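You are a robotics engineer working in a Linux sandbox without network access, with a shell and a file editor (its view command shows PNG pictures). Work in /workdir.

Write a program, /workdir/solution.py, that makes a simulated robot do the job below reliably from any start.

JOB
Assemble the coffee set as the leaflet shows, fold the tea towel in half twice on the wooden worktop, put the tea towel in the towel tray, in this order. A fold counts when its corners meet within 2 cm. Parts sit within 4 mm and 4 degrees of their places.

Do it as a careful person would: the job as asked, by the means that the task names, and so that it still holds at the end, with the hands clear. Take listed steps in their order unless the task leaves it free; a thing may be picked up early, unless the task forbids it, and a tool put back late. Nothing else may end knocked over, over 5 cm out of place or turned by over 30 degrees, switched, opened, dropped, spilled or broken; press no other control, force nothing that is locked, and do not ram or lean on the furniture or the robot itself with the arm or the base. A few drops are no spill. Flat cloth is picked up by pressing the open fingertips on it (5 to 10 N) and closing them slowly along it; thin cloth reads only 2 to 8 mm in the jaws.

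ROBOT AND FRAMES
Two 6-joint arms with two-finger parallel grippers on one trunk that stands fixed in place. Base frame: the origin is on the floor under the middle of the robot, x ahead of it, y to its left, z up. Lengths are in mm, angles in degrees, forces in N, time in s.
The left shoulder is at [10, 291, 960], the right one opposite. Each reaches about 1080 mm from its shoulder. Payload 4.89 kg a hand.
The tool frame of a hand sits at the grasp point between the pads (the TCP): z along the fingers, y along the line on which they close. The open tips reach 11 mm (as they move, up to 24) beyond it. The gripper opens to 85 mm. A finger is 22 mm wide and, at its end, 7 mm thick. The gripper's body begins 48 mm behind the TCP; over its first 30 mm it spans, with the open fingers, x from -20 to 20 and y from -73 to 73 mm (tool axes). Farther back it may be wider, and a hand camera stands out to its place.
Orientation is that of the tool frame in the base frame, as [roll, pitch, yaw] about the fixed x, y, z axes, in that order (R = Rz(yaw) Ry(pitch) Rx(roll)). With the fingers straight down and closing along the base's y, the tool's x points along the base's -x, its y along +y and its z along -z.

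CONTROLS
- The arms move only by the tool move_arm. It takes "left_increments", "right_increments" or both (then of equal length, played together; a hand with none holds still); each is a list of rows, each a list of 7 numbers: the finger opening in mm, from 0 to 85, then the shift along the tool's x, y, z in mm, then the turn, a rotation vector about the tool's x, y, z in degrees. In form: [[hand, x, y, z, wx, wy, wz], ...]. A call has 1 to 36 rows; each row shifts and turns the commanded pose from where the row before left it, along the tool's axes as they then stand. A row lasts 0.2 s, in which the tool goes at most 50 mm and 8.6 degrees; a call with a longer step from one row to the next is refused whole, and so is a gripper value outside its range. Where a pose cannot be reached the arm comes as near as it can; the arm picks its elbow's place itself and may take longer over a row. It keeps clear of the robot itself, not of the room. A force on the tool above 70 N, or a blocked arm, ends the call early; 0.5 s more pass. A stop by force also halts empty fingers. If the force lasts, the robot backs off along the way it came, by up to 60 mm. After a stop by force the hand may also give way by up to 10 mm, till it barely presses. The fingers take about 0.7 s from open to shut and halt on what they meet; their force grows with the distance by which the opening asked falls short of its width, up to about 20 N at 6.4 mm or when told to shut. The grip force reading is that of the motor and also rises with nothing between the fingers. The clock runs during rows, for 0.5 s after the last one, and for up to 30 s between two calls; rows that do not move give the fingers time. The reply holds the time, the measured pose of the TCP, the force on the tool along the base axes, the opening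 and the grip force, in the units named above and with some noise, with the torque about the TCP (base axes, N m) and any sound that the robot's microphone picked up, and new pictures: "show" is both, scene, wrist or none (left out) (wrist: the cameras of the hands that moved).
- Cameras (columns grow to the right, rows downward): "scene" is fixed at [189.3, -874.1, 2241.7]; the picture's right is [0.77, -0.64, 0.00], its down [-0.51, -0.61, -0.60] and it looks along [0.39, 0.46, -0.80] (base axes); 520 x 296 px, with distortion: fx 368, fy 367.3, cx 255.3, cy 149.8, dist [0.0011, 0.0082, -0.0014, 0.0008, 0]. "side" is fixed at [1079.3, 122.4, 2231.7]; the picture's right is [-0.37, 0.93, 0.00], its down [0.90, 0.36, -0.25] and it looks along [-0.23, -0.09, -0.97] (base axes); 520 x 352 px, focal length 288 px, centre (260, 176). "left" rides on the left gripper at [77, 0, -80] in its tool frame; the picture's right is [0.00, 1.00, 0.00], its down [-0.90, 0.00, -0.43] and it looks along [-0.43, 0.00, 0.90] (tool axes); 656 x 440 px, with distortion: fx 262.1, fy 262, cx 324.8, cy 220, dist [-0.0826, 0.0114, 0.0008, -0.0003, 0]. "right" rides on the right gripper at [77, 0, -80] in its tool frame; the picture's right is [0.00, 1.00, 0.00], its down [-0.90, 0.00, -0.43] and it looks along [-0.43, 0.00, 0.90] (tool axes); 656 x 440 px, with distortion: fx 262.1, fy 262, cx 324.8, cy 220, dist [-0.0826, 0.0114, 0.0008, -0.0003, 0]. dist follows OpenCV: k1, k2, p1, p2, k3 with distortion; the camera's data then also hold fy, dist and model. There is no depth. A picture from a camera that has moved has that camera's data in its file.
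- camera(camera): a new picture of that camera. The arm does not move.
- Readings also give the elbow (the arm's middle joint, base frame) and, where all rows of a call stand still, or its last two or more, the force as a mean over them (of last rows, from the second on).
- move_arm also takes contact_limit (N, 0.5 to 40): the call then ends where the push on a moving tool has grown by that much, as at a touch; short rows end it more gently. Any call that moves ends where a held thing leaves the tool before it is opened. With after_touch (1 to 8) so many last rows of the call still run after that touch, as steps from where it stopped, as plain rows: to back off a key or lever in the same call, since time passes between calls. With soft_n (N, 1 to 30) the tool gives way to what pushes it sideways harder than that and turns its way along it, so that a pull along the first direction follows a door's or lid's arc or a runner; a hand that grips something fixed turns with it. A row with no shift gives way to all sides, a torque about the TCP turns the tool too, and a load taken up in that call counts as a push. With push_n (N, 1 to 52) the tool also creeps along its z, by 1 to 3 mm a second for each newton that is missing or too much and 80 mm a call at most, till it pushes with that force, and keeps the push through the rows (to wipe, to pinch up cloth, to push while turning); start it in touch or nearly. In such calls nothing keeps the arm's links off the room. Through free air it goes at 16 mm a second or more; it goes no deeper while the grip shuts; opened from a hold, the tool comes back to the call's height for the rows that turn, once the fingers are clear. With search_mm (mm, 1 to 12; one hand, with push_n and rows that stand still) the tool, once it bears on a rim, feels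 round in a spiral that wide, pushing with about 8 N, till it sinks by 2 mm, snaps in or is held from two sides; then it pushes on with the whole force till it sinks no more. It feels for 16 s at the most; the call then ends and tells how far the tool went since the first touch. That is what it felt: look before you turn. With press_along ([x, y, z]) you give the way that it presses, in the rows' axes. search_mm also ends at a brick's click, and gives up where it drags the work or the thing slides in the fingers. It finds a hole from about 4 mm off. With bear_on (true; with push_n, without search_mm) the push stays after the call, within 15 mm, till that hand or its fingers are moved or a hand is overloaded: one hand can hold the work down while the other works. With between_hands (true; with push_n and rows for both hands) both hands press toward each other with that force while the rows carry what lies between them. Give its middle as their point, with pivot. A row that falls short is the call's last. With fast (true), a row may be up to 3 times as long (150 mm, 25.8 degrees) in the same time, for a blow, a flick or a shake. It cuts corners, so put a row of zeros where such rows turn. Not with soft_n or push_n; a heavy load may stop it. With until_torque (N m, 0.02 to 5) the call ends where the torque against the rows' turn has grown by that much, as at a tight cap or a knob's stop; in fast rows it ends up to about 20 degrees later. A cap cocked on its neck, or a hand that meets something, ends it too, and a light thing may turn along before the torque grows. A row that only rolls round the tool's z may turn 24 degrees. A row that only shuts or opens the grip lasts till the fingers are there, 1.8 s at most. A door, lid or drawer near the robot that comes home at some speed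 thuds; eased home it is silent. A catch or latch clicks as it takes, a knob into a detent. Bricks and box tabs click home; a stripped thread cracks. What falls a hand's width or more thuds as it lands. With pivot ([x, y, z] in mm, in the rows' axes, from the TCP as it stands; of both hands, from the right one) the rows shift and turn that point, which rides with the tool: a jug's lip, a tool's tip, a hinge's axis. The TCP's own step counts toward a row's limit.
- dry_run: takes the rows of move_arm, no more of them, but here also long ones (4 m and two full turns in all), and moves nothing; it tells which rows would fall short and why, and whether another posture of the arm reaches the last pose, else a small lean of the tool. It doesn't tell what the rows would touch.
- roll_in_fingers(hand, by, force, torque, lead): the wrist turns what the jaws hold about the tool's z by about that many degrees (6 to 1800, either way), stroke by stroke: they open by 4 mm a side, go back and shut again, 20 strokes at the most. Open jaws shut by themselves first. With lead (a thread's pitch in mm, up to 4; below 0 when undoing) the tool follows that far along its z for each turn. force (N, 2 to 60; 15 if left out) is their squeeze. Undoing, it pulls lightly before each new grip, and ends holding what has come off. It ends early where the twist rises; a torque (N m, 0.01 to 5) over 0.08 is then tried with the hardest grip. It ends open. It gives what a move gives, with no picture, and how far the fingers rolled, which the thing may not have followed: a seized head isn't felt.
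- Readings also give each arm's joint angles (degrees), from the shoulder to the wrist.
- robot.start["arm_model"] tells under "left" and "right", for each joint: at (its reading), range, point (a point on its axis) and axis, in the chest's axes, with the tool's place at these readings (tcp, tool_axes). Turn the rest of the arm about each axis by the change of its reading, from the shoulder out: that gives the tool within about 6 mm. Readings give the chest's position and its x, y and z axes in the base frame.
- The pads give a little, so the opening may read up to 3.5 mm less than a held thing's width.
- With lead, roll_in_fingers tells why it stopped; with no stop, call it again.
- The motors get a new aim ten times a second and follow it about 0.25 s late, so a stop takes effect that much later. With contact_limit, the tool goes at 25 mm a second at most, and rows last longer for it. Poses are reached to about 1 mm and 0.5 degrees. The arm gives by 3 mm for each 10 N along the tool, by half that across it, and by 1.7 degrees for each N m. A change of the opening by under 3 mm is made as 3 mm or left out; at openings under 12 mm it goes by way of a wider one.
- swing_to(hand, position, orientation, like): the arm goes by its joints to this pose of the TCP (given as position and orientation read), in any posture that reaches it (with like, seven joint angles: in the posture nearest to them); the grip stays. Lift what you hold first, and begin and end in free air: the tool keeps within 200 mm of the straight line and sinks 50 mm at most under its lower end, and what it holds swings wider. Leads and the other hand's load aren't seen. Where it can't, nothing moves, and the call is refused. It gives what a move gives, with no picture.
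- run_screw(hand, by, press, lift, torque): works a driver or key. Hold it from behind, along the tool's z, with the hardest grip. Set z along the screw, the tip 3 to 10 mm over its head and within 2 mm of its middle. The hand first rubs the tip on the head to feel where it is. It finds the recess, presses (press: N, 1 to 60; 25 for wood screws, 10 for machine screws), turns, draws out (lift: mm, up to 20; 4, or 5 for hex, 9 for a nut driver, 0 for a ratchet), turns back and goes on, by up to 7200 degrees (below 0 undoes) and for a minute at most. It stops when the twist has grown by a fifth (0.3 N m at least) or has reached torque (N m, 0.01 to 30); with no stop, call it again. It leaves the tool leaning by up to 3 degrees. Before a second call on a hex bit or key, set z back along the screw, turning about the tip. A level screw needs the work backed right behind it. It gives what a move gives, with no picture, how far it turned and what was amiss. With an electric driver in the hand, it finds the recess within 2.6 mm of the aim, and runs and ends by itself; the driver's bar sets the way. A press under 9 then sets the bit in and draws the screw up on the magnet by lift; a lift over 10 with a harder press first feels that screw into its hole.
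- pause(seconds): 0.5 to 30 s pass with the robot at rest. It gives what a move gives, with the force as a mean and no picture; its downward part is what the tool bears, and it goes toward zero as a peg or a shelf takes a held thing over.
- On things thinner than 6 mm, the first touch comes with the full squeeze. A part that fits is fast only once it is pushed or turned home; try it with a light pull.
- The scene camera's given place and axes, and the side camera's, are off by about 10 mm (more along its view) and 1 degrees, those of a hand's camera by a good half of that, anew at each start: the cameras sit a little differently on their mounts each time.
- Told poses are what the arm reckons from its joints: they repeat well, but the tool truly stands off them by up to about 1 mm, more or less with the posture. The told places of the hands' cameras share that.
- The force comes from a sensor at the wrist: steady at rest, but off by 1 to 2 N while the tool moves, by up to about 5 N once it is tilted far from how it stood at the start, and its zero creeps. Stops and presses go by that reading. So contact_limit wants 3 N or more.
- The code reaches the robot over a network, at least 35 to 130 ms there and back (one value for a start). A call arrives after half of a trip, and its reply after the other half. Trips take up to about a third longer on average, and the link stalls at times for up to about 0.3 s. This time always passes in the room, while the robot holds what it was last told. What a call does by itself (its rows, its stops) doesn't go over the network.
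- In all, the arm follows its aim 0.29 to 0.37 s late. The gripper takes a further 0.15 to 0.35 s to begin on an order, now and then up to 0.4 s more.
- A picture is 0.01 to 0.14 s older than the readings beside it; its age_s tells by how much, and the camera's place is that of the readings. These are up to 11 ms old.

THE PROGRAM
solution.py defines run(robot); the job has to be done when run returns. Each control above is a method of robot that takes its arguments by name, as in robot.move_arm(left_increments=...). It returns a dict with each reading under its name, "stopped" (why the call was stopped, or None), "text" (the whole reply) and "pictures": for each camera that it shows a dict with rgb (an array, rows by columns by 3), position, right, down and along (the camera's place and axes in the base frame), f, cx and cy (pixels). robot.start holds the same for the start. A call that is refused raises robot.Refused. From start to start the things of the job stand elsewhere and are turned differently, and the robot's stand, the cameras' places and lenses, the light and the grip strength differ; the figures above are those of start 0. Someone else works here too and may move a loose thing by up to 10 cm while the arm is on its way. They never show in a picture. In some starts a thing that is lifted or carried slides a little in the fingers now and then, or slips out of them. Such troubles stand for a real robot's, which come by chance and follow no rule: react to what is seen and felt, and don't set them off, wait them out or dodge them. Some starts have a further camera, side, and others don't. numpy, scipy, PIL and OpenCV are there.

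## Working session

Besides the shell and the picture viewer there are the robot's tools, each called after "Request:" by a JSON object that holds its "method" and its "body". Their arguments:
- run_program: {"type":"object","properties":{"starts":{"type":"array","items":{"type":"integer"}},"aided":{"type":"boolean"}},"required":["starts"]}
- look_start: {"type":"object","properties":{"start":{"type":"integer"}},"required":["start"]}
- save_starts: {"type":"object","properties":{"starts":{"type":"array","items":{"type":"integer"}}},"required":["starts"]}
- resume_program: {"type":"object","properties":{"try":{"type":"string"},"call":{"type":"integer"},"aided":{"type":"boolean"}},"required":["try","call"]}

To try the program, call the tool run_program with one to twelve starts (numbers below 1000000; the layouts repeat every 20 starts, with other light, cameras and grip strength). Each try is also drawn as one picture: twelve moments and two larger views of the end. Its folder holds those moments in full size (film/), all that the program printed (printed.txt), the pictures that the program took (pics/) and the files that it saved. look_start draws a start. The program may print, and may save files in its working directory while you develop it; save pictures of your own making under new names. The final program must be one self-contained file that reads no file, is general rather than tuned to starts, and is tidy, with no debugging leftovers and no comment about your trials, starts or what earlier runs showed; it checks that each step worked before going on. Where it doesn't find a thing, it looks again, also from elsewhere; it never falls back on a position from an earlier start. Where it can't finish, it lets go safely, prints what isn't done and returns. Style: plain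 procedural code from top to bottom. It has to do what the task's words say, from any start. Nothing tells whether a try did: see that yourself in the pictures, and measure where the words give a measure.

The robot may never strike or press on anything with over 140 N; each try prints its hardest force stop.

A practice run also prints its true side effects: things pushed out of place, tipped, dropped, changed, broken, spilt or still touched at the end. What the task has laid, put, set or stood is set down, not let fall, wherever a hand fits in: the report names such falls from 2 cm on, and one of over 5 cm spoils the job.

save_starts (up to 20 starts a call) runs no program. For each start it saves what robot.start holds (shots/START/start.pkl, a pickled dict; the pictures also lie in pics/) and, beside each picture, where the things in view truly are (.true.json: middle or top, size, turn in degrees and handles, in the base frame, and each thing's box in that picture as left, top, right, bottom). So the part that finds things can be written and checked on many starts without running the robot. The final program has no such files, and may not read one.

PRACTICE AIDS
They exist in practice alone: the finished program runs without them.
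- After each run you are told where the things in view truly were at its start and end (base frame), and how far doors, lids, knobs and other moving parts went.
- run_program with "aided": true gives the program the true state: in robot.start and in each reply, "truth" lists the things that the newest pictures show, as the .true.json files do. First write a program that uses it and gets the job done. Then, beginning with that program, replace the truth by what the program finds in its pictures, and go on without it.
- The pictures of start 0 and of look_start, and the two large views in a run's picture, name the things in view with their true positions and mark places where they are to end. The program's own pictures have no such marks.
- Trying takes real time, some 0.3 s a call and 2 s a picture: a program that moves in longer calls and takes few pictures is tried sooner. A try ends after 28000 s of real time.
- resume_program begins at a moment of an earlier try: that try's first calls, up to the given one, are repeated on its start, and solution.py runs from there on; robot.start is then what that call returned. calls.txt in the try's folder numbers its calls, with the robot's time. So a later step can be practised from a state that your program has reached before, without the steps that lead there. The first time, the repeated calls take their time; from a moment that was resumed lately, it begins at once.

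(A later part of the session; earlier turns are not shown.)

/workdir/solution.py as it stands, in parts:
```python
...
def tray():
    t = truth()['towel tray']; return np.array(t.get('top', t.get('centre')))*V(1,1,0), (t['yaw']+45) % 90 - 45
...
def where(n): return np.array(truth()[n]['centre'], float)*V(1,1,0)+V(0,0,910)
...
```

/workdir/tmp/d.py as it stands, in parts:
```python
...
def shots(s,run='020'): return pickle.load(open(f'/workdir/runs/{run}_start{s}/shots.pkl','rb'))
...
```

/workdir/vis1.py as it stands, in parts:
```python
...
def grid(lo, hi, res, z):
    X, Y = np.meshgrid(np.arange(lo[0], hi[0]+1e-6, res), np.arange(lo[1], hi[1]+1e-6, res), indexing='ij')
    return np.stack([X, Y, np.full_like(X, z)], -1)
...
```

View /workdir/tmp/a.png

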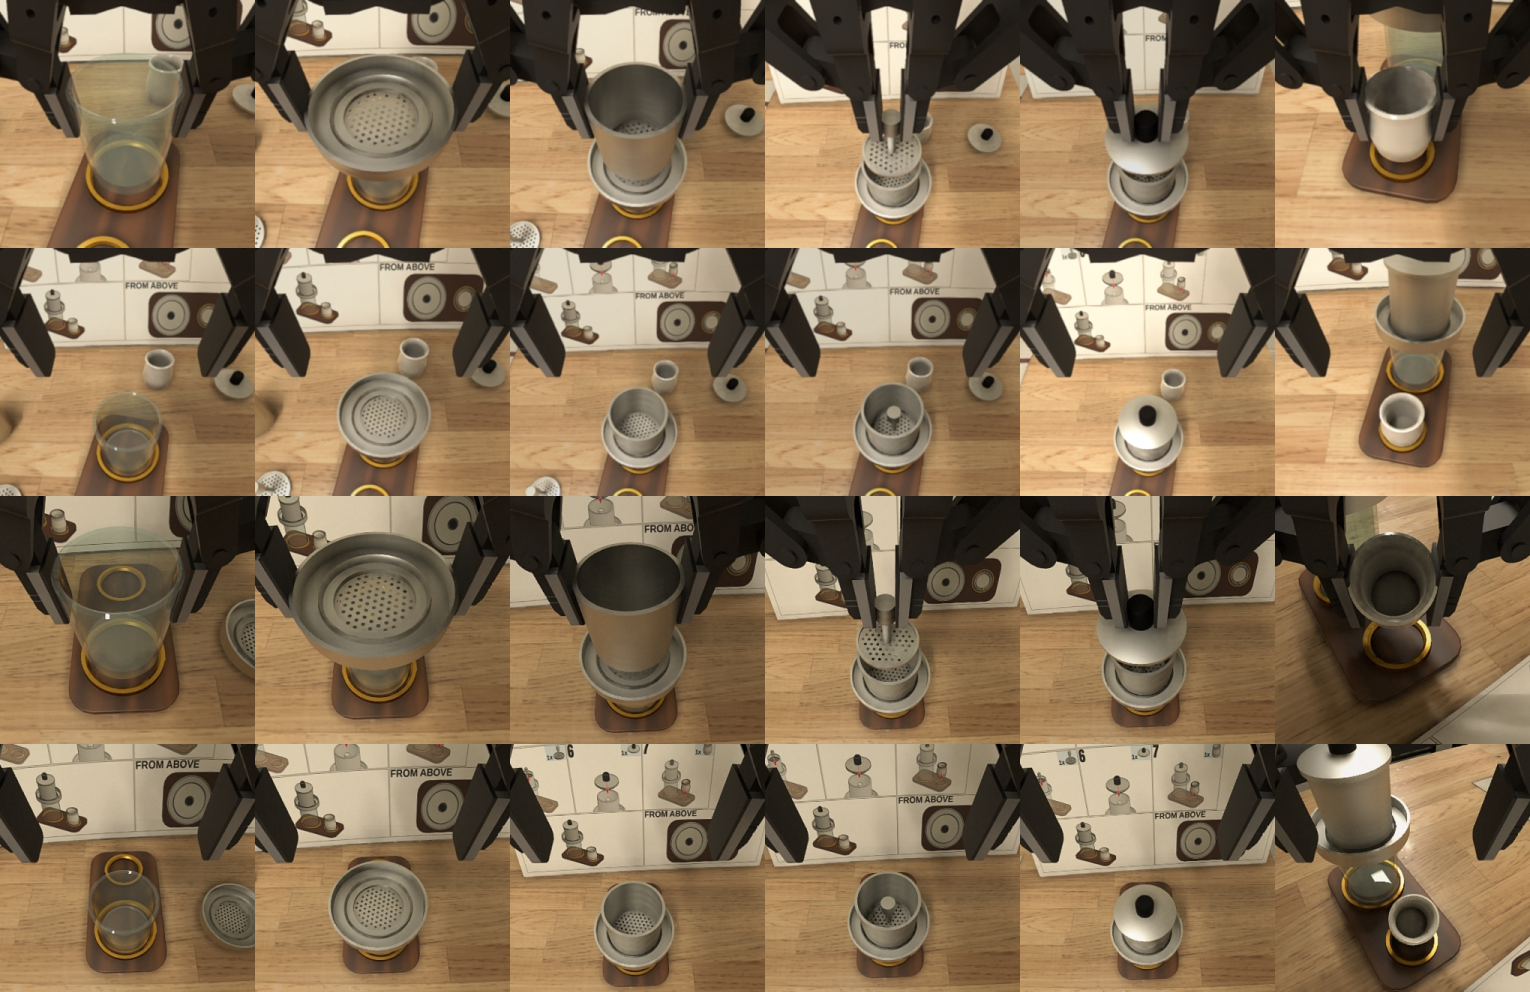

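```bash
cd /workdir; ls runs | sed 's/_.*//' | uniq -c | tail -8; for d in runs/019_*; do echo $d; grep -h '^# \(start\|drag\|pinch1\|fold1\|face\|spine\|fold2\|end\)' $d/log.txt; done | head -120; ls runs/019_start*/pics | head -40
```

```text
      8 013
      6 014
      6 015
      8 016
     12 017
      1 018
     12 019
     12 020
runs/019_start115
# start c0(137,-104,1) c1(+301,-3,1) c3(146,298,1) c2-c3(+301,-2,1) top 3 max 301
# drag c0(-14,-111,-23) c1(+287,+5,1) c3(-19,291,-22) c2-c3(+289,+6,1) top 3 max 289
# pinch1 c0(-12,-111,-3) c1(+281,+7,1) c3(-14,291,-1) c2-c3(+281,+5,1) top 11 max 281
# fold1 c0(-13,-111,-4) c1(+9,+2,10) c3(-13,291,-3) c2-c3(-4,-2,9) top 16 max 9
# face c0(-13,-111,-4) c1(+9,+2,10) c3(-12,290,5) c2-c3(-11,-1,9) top 16 max 11
# spine c0(-12,-109,-3) c1(+11,+3,11) c3(-12,290,5) c2-c3(-11,-1,9) top 16 max 11
# fold2 c0(-13,-116,-11) c1(+2,+2,6) c2(-1,+2,7) c3(+4,+4,11) top 25 max 6
# end c0(92,368,5) c1(+8,+1,17) c2(+6,+4,18) c3(+2,+20,19) top 24 max 20
runs/019_start135
# start c0(137,-104,1) c1(+301,-3,1) c3(146,298,1) c2-c3(+301,-2,1) top 3 max 301
# drag c0(-14,-111,-23) c1(+287,+5,1) c3(-18,291,-23) c2-c3(+288,+6,1) top 3 max 288
# pinch1 c0(-11,-111,-3) c1(+280,+6,1) c3(-14,291,-1) c2-c3(+281,+4,1) top 10 max 281
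# fold1 c0(-14,-111,-6) c1(+5,+1,9) c3(-12,291,-4) c2-c3(-9,-3,4) top 16 max 9
# face c0(-14,-111,-6) c1(+6,+1,9) c3(-12,290,5) c2-c3(-14,-1,10) top 16 max 14
# spine c0(-11,-107,-3) c1(+7,+1,11) c3(-12,290,5) c2-c3(-14,-2,10) top 16 max 14
# fold2 c0(-16,-114,-11) c1(+0,+0,4) c2(-2,+9,6) c3(+12,+0,5) top 24 max 17
# end c0(96,461,5) c1(+3,+3,16) c2(+5,-5,12) c3(+12,-3,15) top 51 max 12
runs/019_start15
# start c0(137,-104,1) c1(+301,-3,1) c3(146,298,1) c2-c3(+301,-2,1) top 3 max 301
# drag c0(-14,-110,-23) c1(+287,+5,1) c3(-19,291,-23) c2-c3(+289,+7,1) top 3 max 289
# pinch1 c0(-11,-112,-3) c1(+280,+8,1) c3(-15,291,-1) c2-c3(+282,+5,1) top 11 max 282
# fold1 c0(-13,-111,-5) c1(+5,+1,9) c3(-13,291,-5) c2-c3(-9,-2,1) top 16 max 9
# face c0(-13,-111,-5) c1(+5,+1,9) c3(-13,290,5) c2-c3(-14,-2,11) top 16 max 14
# spine c0(-8,-106,-2) c1(+7,+2,12) c3(-13,290,5) c2-c3(-15,-2,11) top 16 max 15
# fold2 c0(-13,-111,-6) c1(+0,+1,7) c2(+3,+0,7) c3(+9,+2,11) top 26 max 9
# end c0(98,376,5) c1(+4,+3,16) c2(+9,-2,14) c3(+8,+8,17) top 29 max 11
runs/019_start155
# start c0(137,-104,1) c1(+301,-3,1) c3(146,298,1) c2-c3(+301,-2,1) top 3 max 301
# drag c0(-13,-111,-23) c1(+286,+6,1) c3(-19,291,-23) c2-c3(+289,+7,1) top 3 max 289
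# pinch1 c0(-11,-112,-3) c1(+281,+8,1) c3(-15,290,-2) c2-c3(+281,+6,1) top 10 max 281
# fold1 c0(-13,-112,-5) c1(+8,+2,10) c3(-13,290,-4) c2-c3(-8,-3,4) top 16 max 9
# face c0(-13,-112,-5) c1(+8,+2,10) c3(-13,290,6) c2-c3(-13,-3,12) top 16 max 13
# spine c0(-12,-108,-3) c1(+10,+1,11) c3(-13,290,6) c2-c3(-14,-3,12) top 16 max 14
# fold2 c0(-16,-113,-8) c1(+4,-1,8) c2(+20,-11,1) c3(+40,-21,1) top 33 max 45
# end c0(231,305,43) c1(-31,+131,5) c2(+98,-37,17) c3(+119,-11,1) top 51 max 212
runs/019_start175
# start c0(137,-104,1) c1(+301,-3,1) c3(146,298,1) c2-c3(+301,-2,1) top 3 max 301
# drag c0(-14,-111,-23) c1(+287,+5,1) c3(-18,291,-23) c2-c3(+289,+6,1) top 3 max 289
# pinch1 c0(-11,-112,-3) c1(+281,+8,1) c3(-14,291,-1) c2-c3(+282,+4,1) top 11 max 282
# fold1 c0(-12,-112,-4) c1(+5,+3,10) c3(-14,290,-4) c2-c3(-6,-1,5) top 16 max 6
# face c0(-12,-112,-4) c1(+5,+3,10) c3(-13,290,5) c2-c3(-13,-1,10) top 16 max 13
# spine c0(-10,-108,-2) c1(+7,+3,11) c3(-13,290,5) c2-c3(-13,-1,10) top 16 max 13
# fold2 c0(-12,-118,-5) c1(+1,+2,8) c2(-4,+5,9) c3(+3,+9,12) top 26 max 9
# end c0(120,353,5) c1(+1,+0,16) c2(-1,+1,17) c3(+4,+7,21) top 43 max 8
runs/019_start195
# start c0(137,-104,1) c1(+301,-3,1) c3(146,298,1) c2-c3(+301,-2,1) top 3 max 301
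# drag c0(-14,-111,-23) c1(+286,+5,1) c3(-18,291,-23) c2-c3(+288,+6,1) top 3 max 288
# pinch1 c0(-12,-112,-4) c1(+281,+8,1) c3(-15,290,-2) c2-c3(+282,+5,1) top 11 max 282
# fold1 c0(-13,-112,-5) c1(+5,+3,9) c3(-14,290,-5) c2-c3(-8,-2,4) top 16 max 8
# face c0(-13,-112,-5) c1(+5,+3,9) c3(-14,290,6) c2-c3(-13,-2,11) top 16 max 13
# spine c0(-9,-107,-2) c1(+7,+3,11) c3(-14,290,6) c2-c3(-13,-1,10) top 16 max 13
# fold2 c0(-13,-108,-10) c1(-1,+1,5) c2(-2,-2,6) c3(+9,-2,9) top 30 max 11
# end c0(111,361,5) c1(+2,-1,15) c2(+6,-7,11) c3(+17,-6,13) top 43 max 18
runs/019_start215
# start c0(137,-104,1) c1(+301,-3,1) c3(146,298,1) c2-c3(+301,-2,1) top 3 max 301
# drag c0(-14,-111,-23) c1(+287,+5,1) c3(-19,291,-22) c2-c3(+290,+6,1) top 3 max 290
# pinch1 c0(-11,-112,-3) c1(+280,+7,1) c3(-14,291,-1) c2-c3(+281,+5,1) top 11 max 281
# fold1 c0(-13,-111,-4) c1(+4,+2,10) c3(-13,290,-4) c2-c3(-9,-1,3) top 16 max 9
# face c0(-13,-111,-4) c1(+4,+2,10) c3(-12,290,5) c2-c3(-14,-1,10) top 16 max 14
# spine c0(-7,-106,-1) c1(+7,+3,11) c3(-13,290,5) c2-c3(-14,-1,10) top 17 max 14
# fold2 c0(-11,-114,-4) c1(-1,+2,8) c2(-2,+5,10) c3(+6,+9,12) top 21 max 11
# end c0(112,357,5) c1(+5,-1,15) c2(+7,-1,15) c3(+16,+4,17) top 40 max 16
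runs/019_start235
# start c0(137,-104,1) c1(+301,-3,1) c3(146,298,1) c2-c3(+301,-2,1) top 3 max 301
# drag c0(-13,-111,-24) c1(+286,+5,1) c3(-18,291,-23) c2-c3(+288,+7,1) top 3 max 288
# pinch1 c0(-11,-112,-3) c1(+281,+8,1) c3(-15,290,-2) c2-c3(+281,+6,1) top 11 max 281
# fold1 c0(-13,-112,-4) c1(+7,+3,11) c3(-14,290,-4) c2-c3(-6,-2,6) top 16 max 8
# face c0(-13,-112,-4) c1(+7,+3,11) c3(-13,290,6) c2-c3(-13,-1,10) top 16 max 13
# spine c0(-12,-112,-3) c1(+7,+4,11) c3(-13,290,6) c2-c3(-13,-1,10) top 16 max 13
# fold2 c0(-15,-121,-10) c1(+1,+1,5) c2(-1,+3,7) c3(+5,+8,10) top 23 max 9
# end c0(72,411,10) c1(+6,-11,5) c2(+14,-12,6) c3(+36,-47,5) top 42 max 59
runs/019_start35
# start c0(137,-104,1) c1(+301,-3,1) c3(146,298,1) c2-c3(+301,-2,1) top 3 max 301
# drag c0(-14,-111,-23) c1(+287,+5,1) c3(-19,290,-22) c2-c3(+289,+7,1) top 3 max 289
# pinch1 c0(-12,-112,-3) c1(+281,+7,1) c3(-15,290,-2) c2-c3(+281,+5,1) top 11 max 281
# fold1 c0(-13,-112,-4) c1(+6,+2,10) c3(-13,290,-5) c2-c3(-10,-3,1) top 16 max 10
# face c0(-13,-112,-5) c1(+6,+2,10) c3(-14,289,5) c2-c3(-14,-2,10) top 16 max 14
# spine c0(-11,-109,-2) c1(+9,+2,11) c3(-14,289,5) c2-c3(-14,-2,10) top 16 max 14
# fold2 c0(-16,-115,-11) c1(+1,+0,4) c2(+1,+1,6) c3(+13,+0,9) top 25 max 13
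# end c0(79,442,5) c1(+9,+12,16) c2(+11,+12,18) c3(+20,+15,17) top 63 max 25
runs/019_start55
# start c0(137,-104,1) c1(+301,-3,1) c3(146,298,1) c2-c3(+301,-2,1) top 3 max 301
# drag c0(-14,-111,-23) c1(+287,+5,1) c3(-19,291,-21) c2-c3(+290,+6,1) top 3 max 290
# pinch1 c0(-11,-112,-3) c1(+280,+7,2) c3(-14,291,-1) c2-c3(+282,+4,1) top 11 max 282
# fold1 c0(-13,-112,-5) c1(+4,+3,9) c3(-12,290,-3) c2-c3(-9,-1,4) top 16 max 9
# face c0(-13,-112,-5) c1(+4,+3,9) c3(-12,290,5) c2-c3(-14,-1,10) top 16 max 14
# spine c0(-8,-106,-1) c1(+7,+3,11) c3(-12,290,5) c2-c3(-14,-2,10) top 17 max 14
# fold2 c0(-11,-112,-5) c1(+0,+2,8) c2(-4,+1,10) c3(+5,+3,12) top 28 max 9
# end c0(103,374,5) c1(+2,+4,16) c2(+0,+5,18) c3(-3,+20,20) top 30 max 20
runs/019_start75
# start c0(137,-104,1) c1(+301,-3,1) c3(146,298,1) c2-c3(+301,-2,1) top 3 max 301
# drag c0(-14,-111,-23) c1(+287,+6,1) c3(-18,291,-23) c2-c3(+288,+7,1) top 3 max 288
# pinch1 c0(-11,-112,-3) c1(+280,+8,1) c3(-15,290,-2) c2-c3(+281,+5,1) top 11 max 281
# fold1 c0(-14,-112,-5) c1(+8,+2,10) c3(-13,290,-4) c2-c3(-8,-2,3) top 16 max 8
# face c0(-14,-112,-5) c1(+8,+2,10) c3(-13,290,6) c2-c3(-14,-2,11) top 16 max 14
# spine c0(-11,-109,-3) c1(+9,+2,11) c3(-13,290,6) c2-c3(-14,-2,11) top 16 max 14
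# fold2 c0(-15,-116,-11) c1(+1,+0,5) c2(-1,+3,6) c3(+10,+4,9) top 24 max 11
# end c0(96,373,6) c1(+4,+9,16) c2(+9,+2,9) c3(+11,+13,15) top 28 max 17
runs/019_start95
# start c0(137,-104,1) c1(+301,-3,1) c3(146,298,1) c2-c3(+301,-2,1) top 3 max 301
# drag c0(-14,-111,-23) c1(+287,+6,1) c3(-19,291,-22) c2-c3(+290,+7,1) top 3 max 290
# pinch1 c0(-11,-112,-3) c1(+281,+8,1) c3(-15,291,-1) c2-c3(+282,+5,1) top 10 max 282
# fold1 c0(-14,-111,-6) c1(+9,+0,10) c3(-12,291,-3) c2-c3(-10,-4,2) top 16 max 11
# face c0(-14,-111,-6) c1(+8,+0,10) c3(-11,291,6) c2-c3(-16,-5,12) top 15 max 17
# spine c0(-12,-108,-4) c1(+10,+0,11) c3(-11,291,6) c2-c3(-16,-5,12) top 16 max 17
# fold2 c0(-17,-113,-13) c1(+2,-2,4) c2(+0,-5,6) c3(+12,-4,10) top 26 max 13
# end c0(80,415,5) c1(+6,-2,16) c2(+10,-6,10) c3(+16,+7,16) top 44 max 17
runs/019_start115/pics:
000_left.json
000_left.png
000_right.json
000_right.png
000_scene.json
000_scene.png
000_side.json
000_side.png
007_left.json
007_left.png
007_right.json
007_right.png
012_left.json
012_left.png
012_right.json
012_right.png
017_left.json
017_left.png
017_right.json
017_right.png
020_right.json
020_right.png
021_right.json
021_right.png
022_right.json
022_right.png
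025_left.json
025_left.png
027_left.json
027_left.png
029_left.json
029_left.png
029_right.json
029_right.png
029_scene.json
029_scene.png
031_left.json
031_left.png
033_right.json
```

```bash
cd /workdir; mkdir -p src; cat > src/a_head.py <<'E'
"""Assembles the coffee set, folds the tea towel in half twice and lays it in the towel tray.

A pose is [x, y, z, lean_x, lean_y, spin]: the point between the shut fingertips (mm, base frame), how far the
fingers lean from straight down toward +x and +y, and their turn about the vertical (degrees).
"""
import itertools

import cv2
import numpy as np
from scipy import ndimage
from scipy.optimize import least_squares
from scipy.spatial.transform import Rotation

TABLE = 910.0                       # height of the worktop
HANDS = ('left', 'right')
SIDE = {'left': 1, 'right': -1}
DOWN = np.diag([-1.0, 1.0, -1.0])   # tool axes with the fingers straight down
TIP = 24.0                          # the shut fingertips lie this far beyond the TCP
CAMERA = np.array([77.0, 0.0, -80.0 - TIP])
REACH = 805.0                       # the most that stretch() may be

# The parts in the leaflet's order. width and opening: of the grip; hold: height of the fingertips over the
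# part's foot; seat: height of its foot over the worktop once in place; sure: score at which it counts as seen.
PARTS = {
    'tasting glass': dict(radius=29, height=70, width=57, opening=80, hold=38, seat=8.3, ring='big ring', sure=0.42),
    'filter saucer': dict(radius=40, height=18, width=79.5, opening=85, hold=4, seat=72, ring='big ring', sure=0.58),
    'filter chamber': dict(radius=26, height=52, width=51.5, opening=74, hold=26, seat=79.7, ring='big ring', sure=0.55),
    'filter press': dict(radius=22, height=41, width=12, opening=36, hold=31, seat=82.3, ring='big ring', sure=0.62),
    'filter lid': dict(radius=28, height=27, width=16, opening=38, hold=16, seat=125.4, ring='big ring', sure=0.68),
    'milk pot': dict(radius=19, height=44, width=37, opening=58, hold=14, seat=8, ring='small ring', sure=0.62),
}
RINGS = ('big ring', 'small ring')
RING_SPACING = 79.0

# A picture is read in three tones: brightness, blue against red, and green against both.
LIGHT, BLUE, GREEN = 0, 1, 2
FAINT = (0.05, 0.025, 0.012)        # slope per mm of each tone below which an edge counts for little

# The level circles that each thing shows: tone, +1 where the tone falls outward, radius, height over its foot.
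CIRCLES = {
    'tasting glass': [(BLUE, 1, 29.5, 70), (BLUE, -1, 25.5, 70), (BLUE, 1, 24.5, 10), (GREEN, 1, 29.5, 68)],
    'filter saucer': [(BLUE, 1, 40.5, 18), (LIGHT, 1, 26, 9), (LIGHT, -1, 29, 9)],
    'filter chamber': [(BLUE, 1, 26.5, 52), (LIGHT, -1, 23, 52)],
    'filter press': [(BLUE, 1, 22.5, 5), (BLUE, 1, 6, 41)],
    'filter lid': [(BLUE, 1, 28, 8), (LIGHT, -1, 8.5, 22)],
    'milk pot': [(BLUE, 1, 19.5, 44), (LIGHT, -1, 15, 42)],
    'big ring': [(GREEN, 1, 36.5, 11), (GREEN, -1, 27, 10)],
    'small ring': [(GREEN, 1, 26, 10), (GREEN, -1, 17, 10)],
}
PRESS_KNOB = [(LIGHT, 1, 6, 41)]    # all that shows of the press inside the chamber

# Viewpoints over the worktop: the camera's x, y and z, then the hand's tilt and spin.
SURVEY = {
    'left': [(640, 480, 1270, 0, 0), (760, 560, 1230, 0, -75), (620, 300, 1220, 12, 0), (760, 300, 1230, 0, 75),
             (680, 330, 1270, 0, -30)],
    'right': [(640, -400, 1270, 0, 0), (740, -490, 1230, 0, 75), (620, -280, 1220, 12, 0), (740, -170, 1230, 0, -75),
              (640, -100, 1270, 0, 0)],
}
PARKED = {'left': (450, 450, 1150, 0, 0, 0), 'right': (450, -450, 1150, 0, 0, 0)}

now = {}      # the robot, its newest readings and the openings last asked for
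known = {}    # what has been seen: camera corrections, the worktop's bounds and the foot of each thing


E
cat > src/b_move.py <<'E'
# ---------------------------------------------------------------- poses and moves

def vec(*values):
    return np.array(values, float)


def norm(a):
    return np.linalg.norm(a, axis=-1)


def heading(angle):
    return vec(np.cos(np.radians(angle)), np.sin(np.radians(angle)), 0)


def posed(point, tilt=0, spin=0):
    """The pose whose fingers lean by tilt away from the side that the camera is on."""
    return np.r_[point, tilt * heading(spin)[:2], spin]


def shifted(p, x=0, y=0, z=0):
    return p + vec(x, y, z, 0, 0, 0)


def axes(poses):
    """The tool axes (as columns) of one pose or of many."""
    lean = Rotation.from_rotvec(poses[..., [4, 3, 5]] * (1, -1, 0), degrees=True)
    spin = Rotation.from_rotvec(poses[..., 3:] * (0, 0, 1), degrees=True)
    return (lean * spin).as_matrix() @ DOWN


def pose(hand):
    R = Rotation.from_euler('xyz', now[hand + '_orientation'], degrees=True).as_matrix()
    level = max(norm(R[:2, 2]), 1e-9)
    lean = R[:2, 2] / level * np.degrees(np.arctan2(level, -R[2, 2]))
    rest = DOWN @ axes(vec(0, 0, 0, *lean, 0)).T @ R @ DOWN
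    return np.r_[now[hand + '_position'] + TIP * R[:, 2], lean, np.degrees(np.arctan2(rest[1, 0], rest[0, 0]))]


def width(hand):
    return now[hand + '_grip_width']


def stretch(hand, poses):
    """The distance that the upper arm and the forearm have to span for these poses."""
    z = axes(poses)[..., 2]
    wrist = poses[..., :3] - (242 + TIP) * z - (60, 420 * SIDE[hand], 960)
    turn = np.arctan2(wrist[..., 1], wrist[..., 0]) + SIDE[hand] * np.arcsin(134 / norm(wrist[..., :2]))
    out = np.stack([np.cos(turn), np.sin(turn), 0 * turn], -1)
    link = np.cross(z, np.cross((0, 0, 1), out))
    joint = wrist - 100 * link / norm(link)[..., None]
    return np.hypot((joint * out).sum(-1), joint[..., 2])


def play(paths, grips=None, **options):
    """Plays one pose and opening a row for each hand; tells whether all rows ran and the hands got there."""
    count = len(next(iter(paths.values())))
    openings = {h: np.broadcast_to(now[h + '_asked'] if grips is None else grips, count) for h in paths}
    for first in range(0, count, 36):
        rows = {}
        for hand, path in paths.items():
            chain = np.vstack([pose(hand), path[first:first + 36]])
            R = axes(chain)
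            tcp = chain[:, :3] - TIP * R[:, :, 2]
            shifts = np.einsum('ni,nij->nj', np.diff(tcp, axis=0), R[:-1])
            turns = Rotation.from_matrix(R[:-1].transpose(0, 2, 1) @ R[1:]).as_rotvec(degrees=True)
            rows[hand + '_increments'] = np.c_[openings[hand][first:first + 36], shifts, turns].tolist()
            now[hand + '_asked'] = rows[hand + '_increments'][-1][0]
        last = first + 36 >= count
        now.update(now['robot'].move_arm(**rows, **(options if last else {**options, 'show': 'none'})))
        if now['stopped']:
            return False
    return 'push_n' in options or all(norm(pose(h)[:3] - paths[h][-1][:3]) < 6 for h in paths)


def move(ways, grip=None, step=40, rest=0, **options):
    """Moves the hands in step through their poses, at most step mm a row, then rests for so many rows."""
    chains = {hand: np.vstack([pose(hand), way]) for hand, way in ways.items()}
    legs = [np.abs(np.diff(chain, axis=0)) for chain in chains.values()]
    rows = np.max([np.maximum(norm(d[:, :3]) / step, (norm(d[:, 3:5]) + d[:, 5]) / 7.5) for d in legs], axis=0)
    clock = np.r_[0, np.cumsum(rows + 1e-6)]
    ticks = np.r_[np.linspace(0, clock[-1], int(np.ceil(clock[-1])) + 1)[1:], [clock[-1]] * rest]
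    paths = {hand: np.stack([np.interp(ticks, clock, c) for c in chain.T], 1) for hand, chain in chains.items()}
    return play(paths, grip, **options)


def stay(hands, grips, **options):
    return play({hand: np.tile(pose(hand), (len(grips), 1)) for hand in hands}, grips, **options)


def require(worked, failure):
    if not worked:
        raise RuntimeError(failure)


# ---------------------------------------------------------------- keeping clear of things

def finger_end(opening):
    """Where the fingers end along the tool's z, from the shut fingertips."""
    return np.interp(opening, (20, 36, 58, 72, 85), (0, -1.5, -5, -8.5, -13))


def hull(opening):
    """Points on the gripper and its camera, in tool axes from the shut fingertips."""
    end, half = finger_end(opening), opening / 2
    boxes = [((-11, 11), (half, half + 8), (end - 20, end)), ((-13, 13), (half, half + 18), (end - 40, end - 20)),
             ((-18, 18), (half, min(73, half + 33)), (-72, end - 40)),
             ((-20, 20), (0, min(73, half + 38)), (-102, -72)), ((40, 102), (0, 35), (-144, -90))]
    points = [np.array(list(itertools.product(*[np.linspace(*span, 4) for span in box]))) for box in boxes]
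    points += [[44 * heading(a) + (0, 0, z) for a in range(0, 181, 22)] for z in (-102, -134, -174)]
    points = np.vstack(points)
    return np.vstack([points, points * (1, -1, 1)])


def obstacles(but=None):
    """The board and the parts as upright cylinders: x, y, radius and the height of the top."""
    big, small = (known[ring] for ring in RINGS)
    things = [(*(big + (small - big) * k)[:2], 50, TABLE + 13) for k in (-0.1, 0.45, 0.95)]
    for name, part in PARTS.items():
        if name != but and name in known:
            things.append((*known[name][:2], part['radius'], known[name][2] + part['height']))
    return things


def spread(poses, points):
    return poses[:, None, :3] + points @ axes(poses).transpose(0, 2, 1)


def clearance(poses, points, things):
    """For each pose, how near the points come to the things or to the leaflet, which leans back."""
    P = spread(poses, points)
    gap = 0.8 * (known['leaflet'] + 0.6 * (P[..., 2] - TABLE) - P[..., 0])
    for x, y, radius, top in things:
        gap = np.minimum(gap, np.hypot(np.maximum(norm(P[..., :2] - (x, y)) - radius, 0), np.maximum(P[..., 2] - top, 0)))
    return gap.min(1)


def lowest(poses, points, things, beside, above):
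    """For each pose, the least height at which the points pass everything by these margins."""
    P = spread(poses, points)
    floor = np.maximum(TABLE + above, TABLE + (P[..., 0] + beside - known['leaflet']) / 0.6)
    for x, y, radius, top in things:
        floor = np.where(norm(P[..., :2] - (x, y)) < radius + beside, np.maximum(floor, top + above), floor)
    return poses[:, 2] + (floor - P[..., 2]).max(1)


def travel(goal, points, things, margin=22, **options):
    """Takes the right hand to the goal, or as low over it as is clear, by the shortest clear way within reach."""
    start = pose('right')
    vias = [goal] + [end + np.r_[radius * heading(a), 0, 0, 0] for end in (start, goal) for radius in (90, 180)
                     for a in range(0, 360, 45)]
    best = None
    for via in vias:
        way = np.vstack([np.linspace(a, b, 2 + int(max(norm((b - a)[:2]) / 12, abs(b - a)[5] / 6)))
                         for a, b in ((start, via), (via, goal))])
        gone = np.r_[0, np.cumsum(norm(np.diff(way[:, :2], axis=0)) + np.abs(np.diff(way[:, 5])))]
        beside = np.minimum(margin, 3 + 0.2 * np.minimum(gone, gone[-1] - gone))
        z = np.maximum(lowest(way, points, things, beside[:, None], margin), np.interp(gone, gone[[0, -1]], (start[2], goal[2])))
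        z = (z - 2 * np.maximum(np.abs(gone - gone[:, None]) - 12, 0)).max(1)
        way[:, 2] = np.minimum(np.maximum.accumulate(z), np.maximum.accumulate(z[::-1])[::-1])
        beyond = max(stretch('right', way).max() - max(REACH + 5, stretch('right', start)), 0)
        cost = gone[-1] + 3 * way[:, 2].max() + 1000 * beyond
        if best is None or cost < best[0]:
            best = (cost, way)
        if via is goal and beyond == 0:
            break
    return move({'right': best[1]}, **options)


E
cat > src/c_see.py <<'E'
# ---------------------------------------------------------------- pictures

def view(hand):
    """The newest picture of a hand's camera, with its tones and the pixels that the fingers leave free."""
    picture = now['pictures'][hand]
    log = np.log(picture['rgb'].astype(np.float32) + 6)
    tones = [log.mean(2), log[..., 2] - log[..., 0], log[..., 1] - 0.55 * log[..., 0] - 0.45 * log[..., 2]]
    t = 8 + 1.1 * width(hand)
    finger = np.array([(0, 408), (t + 10, 408), (t + 12, 355), (t + 8, 330), (t - 12, 280), (t - 12, 256), (t + 36, 256),
                       (t + 80, 325), (t + 150, 335), (t + 235, 425), (t + 235, 445), (0, 445)])
    free = np.ones(log.shape[:2], np.uint8)
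    for side in (1, -1):
        cv2.fillPoly(free, [np.int32(finger * (side, 1) + (picture['cx'], picture['cy'] - 220))], 0)
    return dict(picture, hand=hand, tones=tones, free=free, position=vec(*picture['position']),
                axes=np.array([picture['right'], picture['down'], picture['along']], float))


def eye(v, correction=None):
    """The place and the axes (as rows) of a view's camera, corrected for how it sits on its mount."""
    c = known[v['hand']] if correction is None else correction
    return v['position'] + c[:3] @ v['axes'], Rotation.from_rotvec(c[3:], degrees=True).as_matrix() @ v['axes']


def project(v, points):
    place, R = eye(v)
    q = (points - place) @ R.T
    depth = np.maximum(q[..., 2], 1)
    x, y = q[..., 0] / depth, q[..., 1] / depth
    k1, k2, p1, p2, k3 = v.get('dist', np.zeros(5))
    r = np.minimum(x * x + y * y, 4)
    s = 1 + r * (k1 + r * (k2 + r * k3))
    column = v['f'] * (x * s + 2 * p1 * x * y + p2 * (r + 2 * x * x)) + v['cx']
    row = v.get('fy', v['f']) * (y * s + p1 * (r + 2 * y * y) + 2 * p2 * x * y) + v['cy']
    return np.stack([column, row], -1).astype(np.float32)


def plane(low, high, cell, z):
    """A grid of points at height z; its rows go along x and its columns along y."""
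    x, y = np.meshgrid(*[np.arange(low[k], high[k] + 1e-6, cell) for k in (0, 1)], indexing='ij')
    return np.stack([x, y, np.full_like(x, z)], -1)


def sample(image, pixels):
    return cv2.remap(image, pixels, None, cv2.INTER_LINEAR)


def blur(image, sigma):
    return cv2.GaussianBlur(image, (0, 0), sigma)


def matches(a, b, half, span):
    """Where patches of one flattened picture lie in another: row, column, shift and how firm the shift is."""
    for r, c in np.argwhere((a[1] & b[1])[::20, ::20]) * 20:
        n = half + span
        s = cv2.matchTemplate(b[0][r - n:r + n + 1, c - n:c + n + 1], a[0][r - half:r + half + 1, c - half:c + half + 1],
                              cv2.TM_CCOEFF_NORMED)
        i, j = np.unravel_index(s.argmax(), s.shape)
        if s[i, j] < 0.6 or not (0 < i < 2 * span and 0 < j < 2 * span):
            continue
        k = s[i - 1:i + 2, j - 1:j + 2].astype(float)
        mixed = (k[0, 2] + k[2, 0] - k[0, 0] - k[2, 2]) / 4
        bend = np.array([[2 * k[1, 1] - k[0, 1] - k[2, 1], mixed], [mixed, 2 * k[1, 1] - k[1, 0] - k[1, 2]]])
        if np.linalg.eigvalsh(bend)[0] > 0.004:
            shift = vec(i, j) - span + np.linalg.solve(bend, vec(k[2, 1] - k[0, 1], k[1, 2] - k[1, 0]) / 2)
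            yield r, c, shift, np.linalg.cholesky(bend / 0.2)


def calibrate(views):
    """Finds how both hand cameras sit on their mounts, from the wood grain that their views have in common."""
    cell, half = 1.5, 14
    P = plane((560, -680), (1150, 700), cell, TABLE)
    for span in (12, 3):
        flat = []
        for v in views:
            pixels = project(v, P)
            light = sample(v['tones'][LIGHT], pixels)
            seen = sample(v['free'], pixels) * (norm(P - v['position']) < 560)
            flat.append((np.clip(blur(light, 0.8) - blur(light, 4), -0.08, 0.08),
                         cv2.erode(seen, np.ones((2 * (half + span) + 1,) * 2, np.uint8), borderValue=0)))
        pairs = []
        for i, j in itertools.combinations(range(len(views)), 2):
            found = [(P[r, c], P[r, c] + vec(*shift * cell, 0), firm) for r, c, shift, firm in matches(flat[i], flat[j], half, span)]
            if found:
                here, there, firm = map(np.array, zip(*found))
                rays = [(v, (points - eye(v)[0]) @ eye(v)[1].T) for v, points in ((views[i], here), (views[j], there))]
                pairs.append((*rays, firm))

        def landing(x, v, rays):
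            place, R = eye(v, x[:6] if v['hand'] == 'left' else x[6:])
            d = rays @ R
            return place[:2] + d[:, :2] * (TABLE - place[2]) / d[:, 2:]

        def misses(x):
            apart = [np.einsum('ni,nij->nj', landing(x, *a) - landing(x, *b), firm).ravel() for a, b, firm in pairs]
            return np.concatenate(apart + [x * np.tile((0.1, 0.1, 0.1, 0.8, 0.8, 0.8), 2)])

        x = np.r_[known['left'], known['right']]
        for scale in (3, 1, 0.4):
            x = least_squares(misses, x, loss='cauchy', f_scale=scale).x
        known['left'], known['right'] = x[:6], x[6:]
    agree = np.abs(misses(x)) < 0.6
    return agree.sum() > 400 and agree.mean() > 0.5


def circle_map(views, circles, low, high, cell, z, least=0.6):
    """How well a thing with these circles fits the views (up to 1) with its foot at each point of a grid."""
    n = int(43 / cell) + 2
    dx, dy = np.mgrid[-n:n + 1, -n:n + 1] * cell
    distance = np.hypot(dx, dy) + 1e-6
    total = weight = 0
    for tone, sign, radius, height in circles:
        P = plane(low[:2] - n * cell, high[:2] + n * cell, cell, z + height)
        ring = np.exp(-2 * ((distance - radius) / cell) ** 2)
        ring /= ring.sum()
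        along_x = along_y = seen = 0
        for v in views:
            pixels = project(v, P)
            trust = cv2.erode(sample(v['free'], pixels), None) * np.clip((560 - norm(P - v['position'])) / 200, 0, 1)
            gx, gy = np.gradient(sample(v['tones'][tone], pixels), cell)
            k = trust / np.sqrt(gx * gx + gy * gy + FAINT[tone] ** 2)
            along_x, along_y, seen = along_x + gx * k, along_y + gy * k, seen + trust
        total = total - sign * (cv2.filter2D(along_x, -1, ring * dx / distance) + cv2.filter2D(along_y, -1, ring * dy / distance))
        weight = weight + cv2.filter2D(seen, -1, ring)
    return (total / np.maximum(weight, least * len(circles)))[n:-n, n:-n]


def spot(views, circles, near, span, least=0.6):
    """The score and the foot of the best fit within span (mm, one value or one for x and y) of a foot."""
    for cell in (1.5, 0.5) if np.max(span) > 12 else (0.5,):
        fit = blur(circle_map(views, circles, near[:2] - span, near[:2] + span, cell, near[2], least), 0.5 / cell)
        near = np.r_[near[:2] - span + cell * vec(*np.unravel_index(fit.argmax(), fit.shape)), near[2]]
        span = 3
    return fit.max(), near


def mosaic(views, P, tone, share=0.5):
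    """A tone at the points P: of the views that see a point, the one that this share of them lies below."""
    layers = []
    for v in views:
        pixels = project(v, P)
        layers.append(np.where(sample(v['free'], pixels) > 0, sample(v['tones'][tone], pixels) - wood(v)[tone], np.nan))
    layers = np.sort(layers, axis=0)
    rank = np.maximum(np.isfinite(layers).sum(0) - 1, 0) * share
    return np.take_along_axis(layers, rank.astype(int)[None], 0)[0]


def wood(v):
    """The tones of bare wood in a view: the reddest large part of what it shows of the worktop."""
    if 'wood' not in v:
        pixels = project(v, plane((620, -600), (1100, 700), 6, TABLE))
        tones = np.stack([sample(tone, pixels)[sample(v['free'], pixels) > 0] for tone in v['tones']], 1)
        low, high = np.percentile(tones[:, BLUE], (10, 25))
        v['wood'] = np.median(tones[(tones[:, BLUE] >= low) & (tones[:, BLUE] <= high)], axis=0)
    return v['wood']


def find_front_edge(views):
    P = plane((480, -450), (760, 450), 1, TABLE)
    blue = np.nan_to_num(mosaic(views, P, BLUE), nan=0.5)
    step = np.median(blue[:-4] - blue[4:], axis=1)
    require(step.max() > 0.1, 'the front edge of the worktop was not found')
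    return P[ndimage.gaussian_filter1d(step, 1).argmax() + 2, 0, 0]


def find_leaflet(views):
    """The x of the leaflet's foot: the nearest long pale band behind the parts."""
    feet = np.array([known[name] for name in CIRCLES if name in known])
    P = plane((feet[:, 0].max(), feet[:, 1].min()), (known['edge'] + 600, feet[:, 1].max()), 2, TABLE)
    pale = ndimage.binary_opening(np.nan_to_num(mosaic(views, P, BLUE)) > 0.25, np.ones((2, 70)))
    rows = np.flatnonzero(pale.any(1))
    return P[rows[0] if len(rows) else -1, 0, 0] - 5


def viewpoint(x, y, z, tilt, spin):
    p = posed((x, y, z), tilt, spin)
    return shifted(p, *-axes(p) @ CAMERA)


def survey(hands, aside=0):
    """Pictures from every viewpoint of these hands, moved aside by so many mm."""
    views = []
    for k in range(len(SURVEY['right'])):
        goals = {hand: shifted(viewpoint(*SURVEY[hand][k]), -aside, aside) for hand in hands}
        if k == 0 and 'leaflet' in known:
            travel(goals['right'], hull(85), obstacles())
        move(goals, grip=85, rest=2, show='wrist')
        views += [view(hand) for hand in hands if hand in now['pictures']]
    return views


E
cat > src/d_set.py <<'E'
# ---------------------------------------------------------------- the coffee set

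def seat_of(name):
    return known[PARTS[name]['ring']] + (0, 0, PARTS[name]['seat'])


def find_board(views):
    middle, span = vec(known['edge'] + 220, -290, TABLE), vec(220, 390)
    (big_score, big), (small_score, small) = (spot(views, CIRCLES[ring], middle, span) for ring in RINGS)
    found = big_score > 0.35 and small_score > 0.35 and abs(norm(big - small) - RING_SPACING) < 4
    if found:
        known.update(zip(RINGS, (big, small)))
    return found


def find_part(views, name):
    """Looks for an upright part on the worktop and on the board."""
    middle, span = vec(known['edge'] + 220, -290, TABLE), vec(220, 390)
    fits = [spot(views, CIRCLES[name], middle, span)]
    if RINGS[0] in known:
        fits.append(spot(views, CIRCLES[name], (known[RINGS[0]] + known[RINGS[1]]) / 2 + (0, 0, 8), 80))
    score, foot = max(fits, key=lambda fit: fit[0])
    found = score > 0.7 * PARTS[name]['sure']
    if found:
        known[name] = foot
    return found


def first_look():
    """Calibrates the cameras and finds the worktop's bounds, the board and the parts."""
    views = []
    for aside in (0, 40, -40):
        views = views[-10:] + survey(HANDS, aside)
        if calibrate(views):
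            known['edge'] = find_front_edge(views)
            if all([find_part(views, name) for name in PARTS] + [find_board(views)]):
                known['leaflet'] = find_leaflet(views)
                move({'left': vec(*PARKED['left'])})
                return
    raise RuntimeError('the board and the six parts were not all found')


def look_again(loose):
    """Surveys the board and the loose parts anew; the first of these has to be found."""
    for aside in (0, 40):
        views = survey(['right'], aside)
        find_board(views)
        if [find_part(views, name) for name in loose][0]:
            return
    raise RuntimeError(f'the {loose[0]} was not found')


def follow(v, loose):
    """Updates the loose parts that a view shows, also where they have been moved; returns their names."""
    shown = []
    for name in loose:
        for span in (8, 115):
            score, foot = spot([v], CIRCLES[name], known[name], span)
            if score > PARTS[name]['sure']:
                known[name] = foot
                shown.append(name)
                break
    return shown


def grip_pose(name, foot, tilt, spin):
    """The pose in which the fingers hold a part that stands at this foot."""
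    part = PARTS[name]
    p = posed(foot, tilt, spin)
    lean = np.sin(np.radians(abs(tilt)))
    over = part['hold'] + (11 * lean if name in ('filter saucer', 'filter lid') else 0)
    return shifted(p, *(vec(0, 0, over) - axes(p)[:, 2] * finger_end(part['width'])))


def plan_grip(name):
    """The tilt, and the spins for picking and for seating, that keep the hand clear and within reach."""
    part = PARTS[name]
    tilts, spins = np.arange(-16, 25, 2), np.arange(-150, 151, 10)
    under = [thing for thing in obstacles(name) if norm(vec(*thing[:2]) - seat_of(name)[:2]) < 10]
    beside = [thing for thing in obstacles(name) if thing not in under]
    rise = part['height'] - part['hold'] + 30
    merits = []
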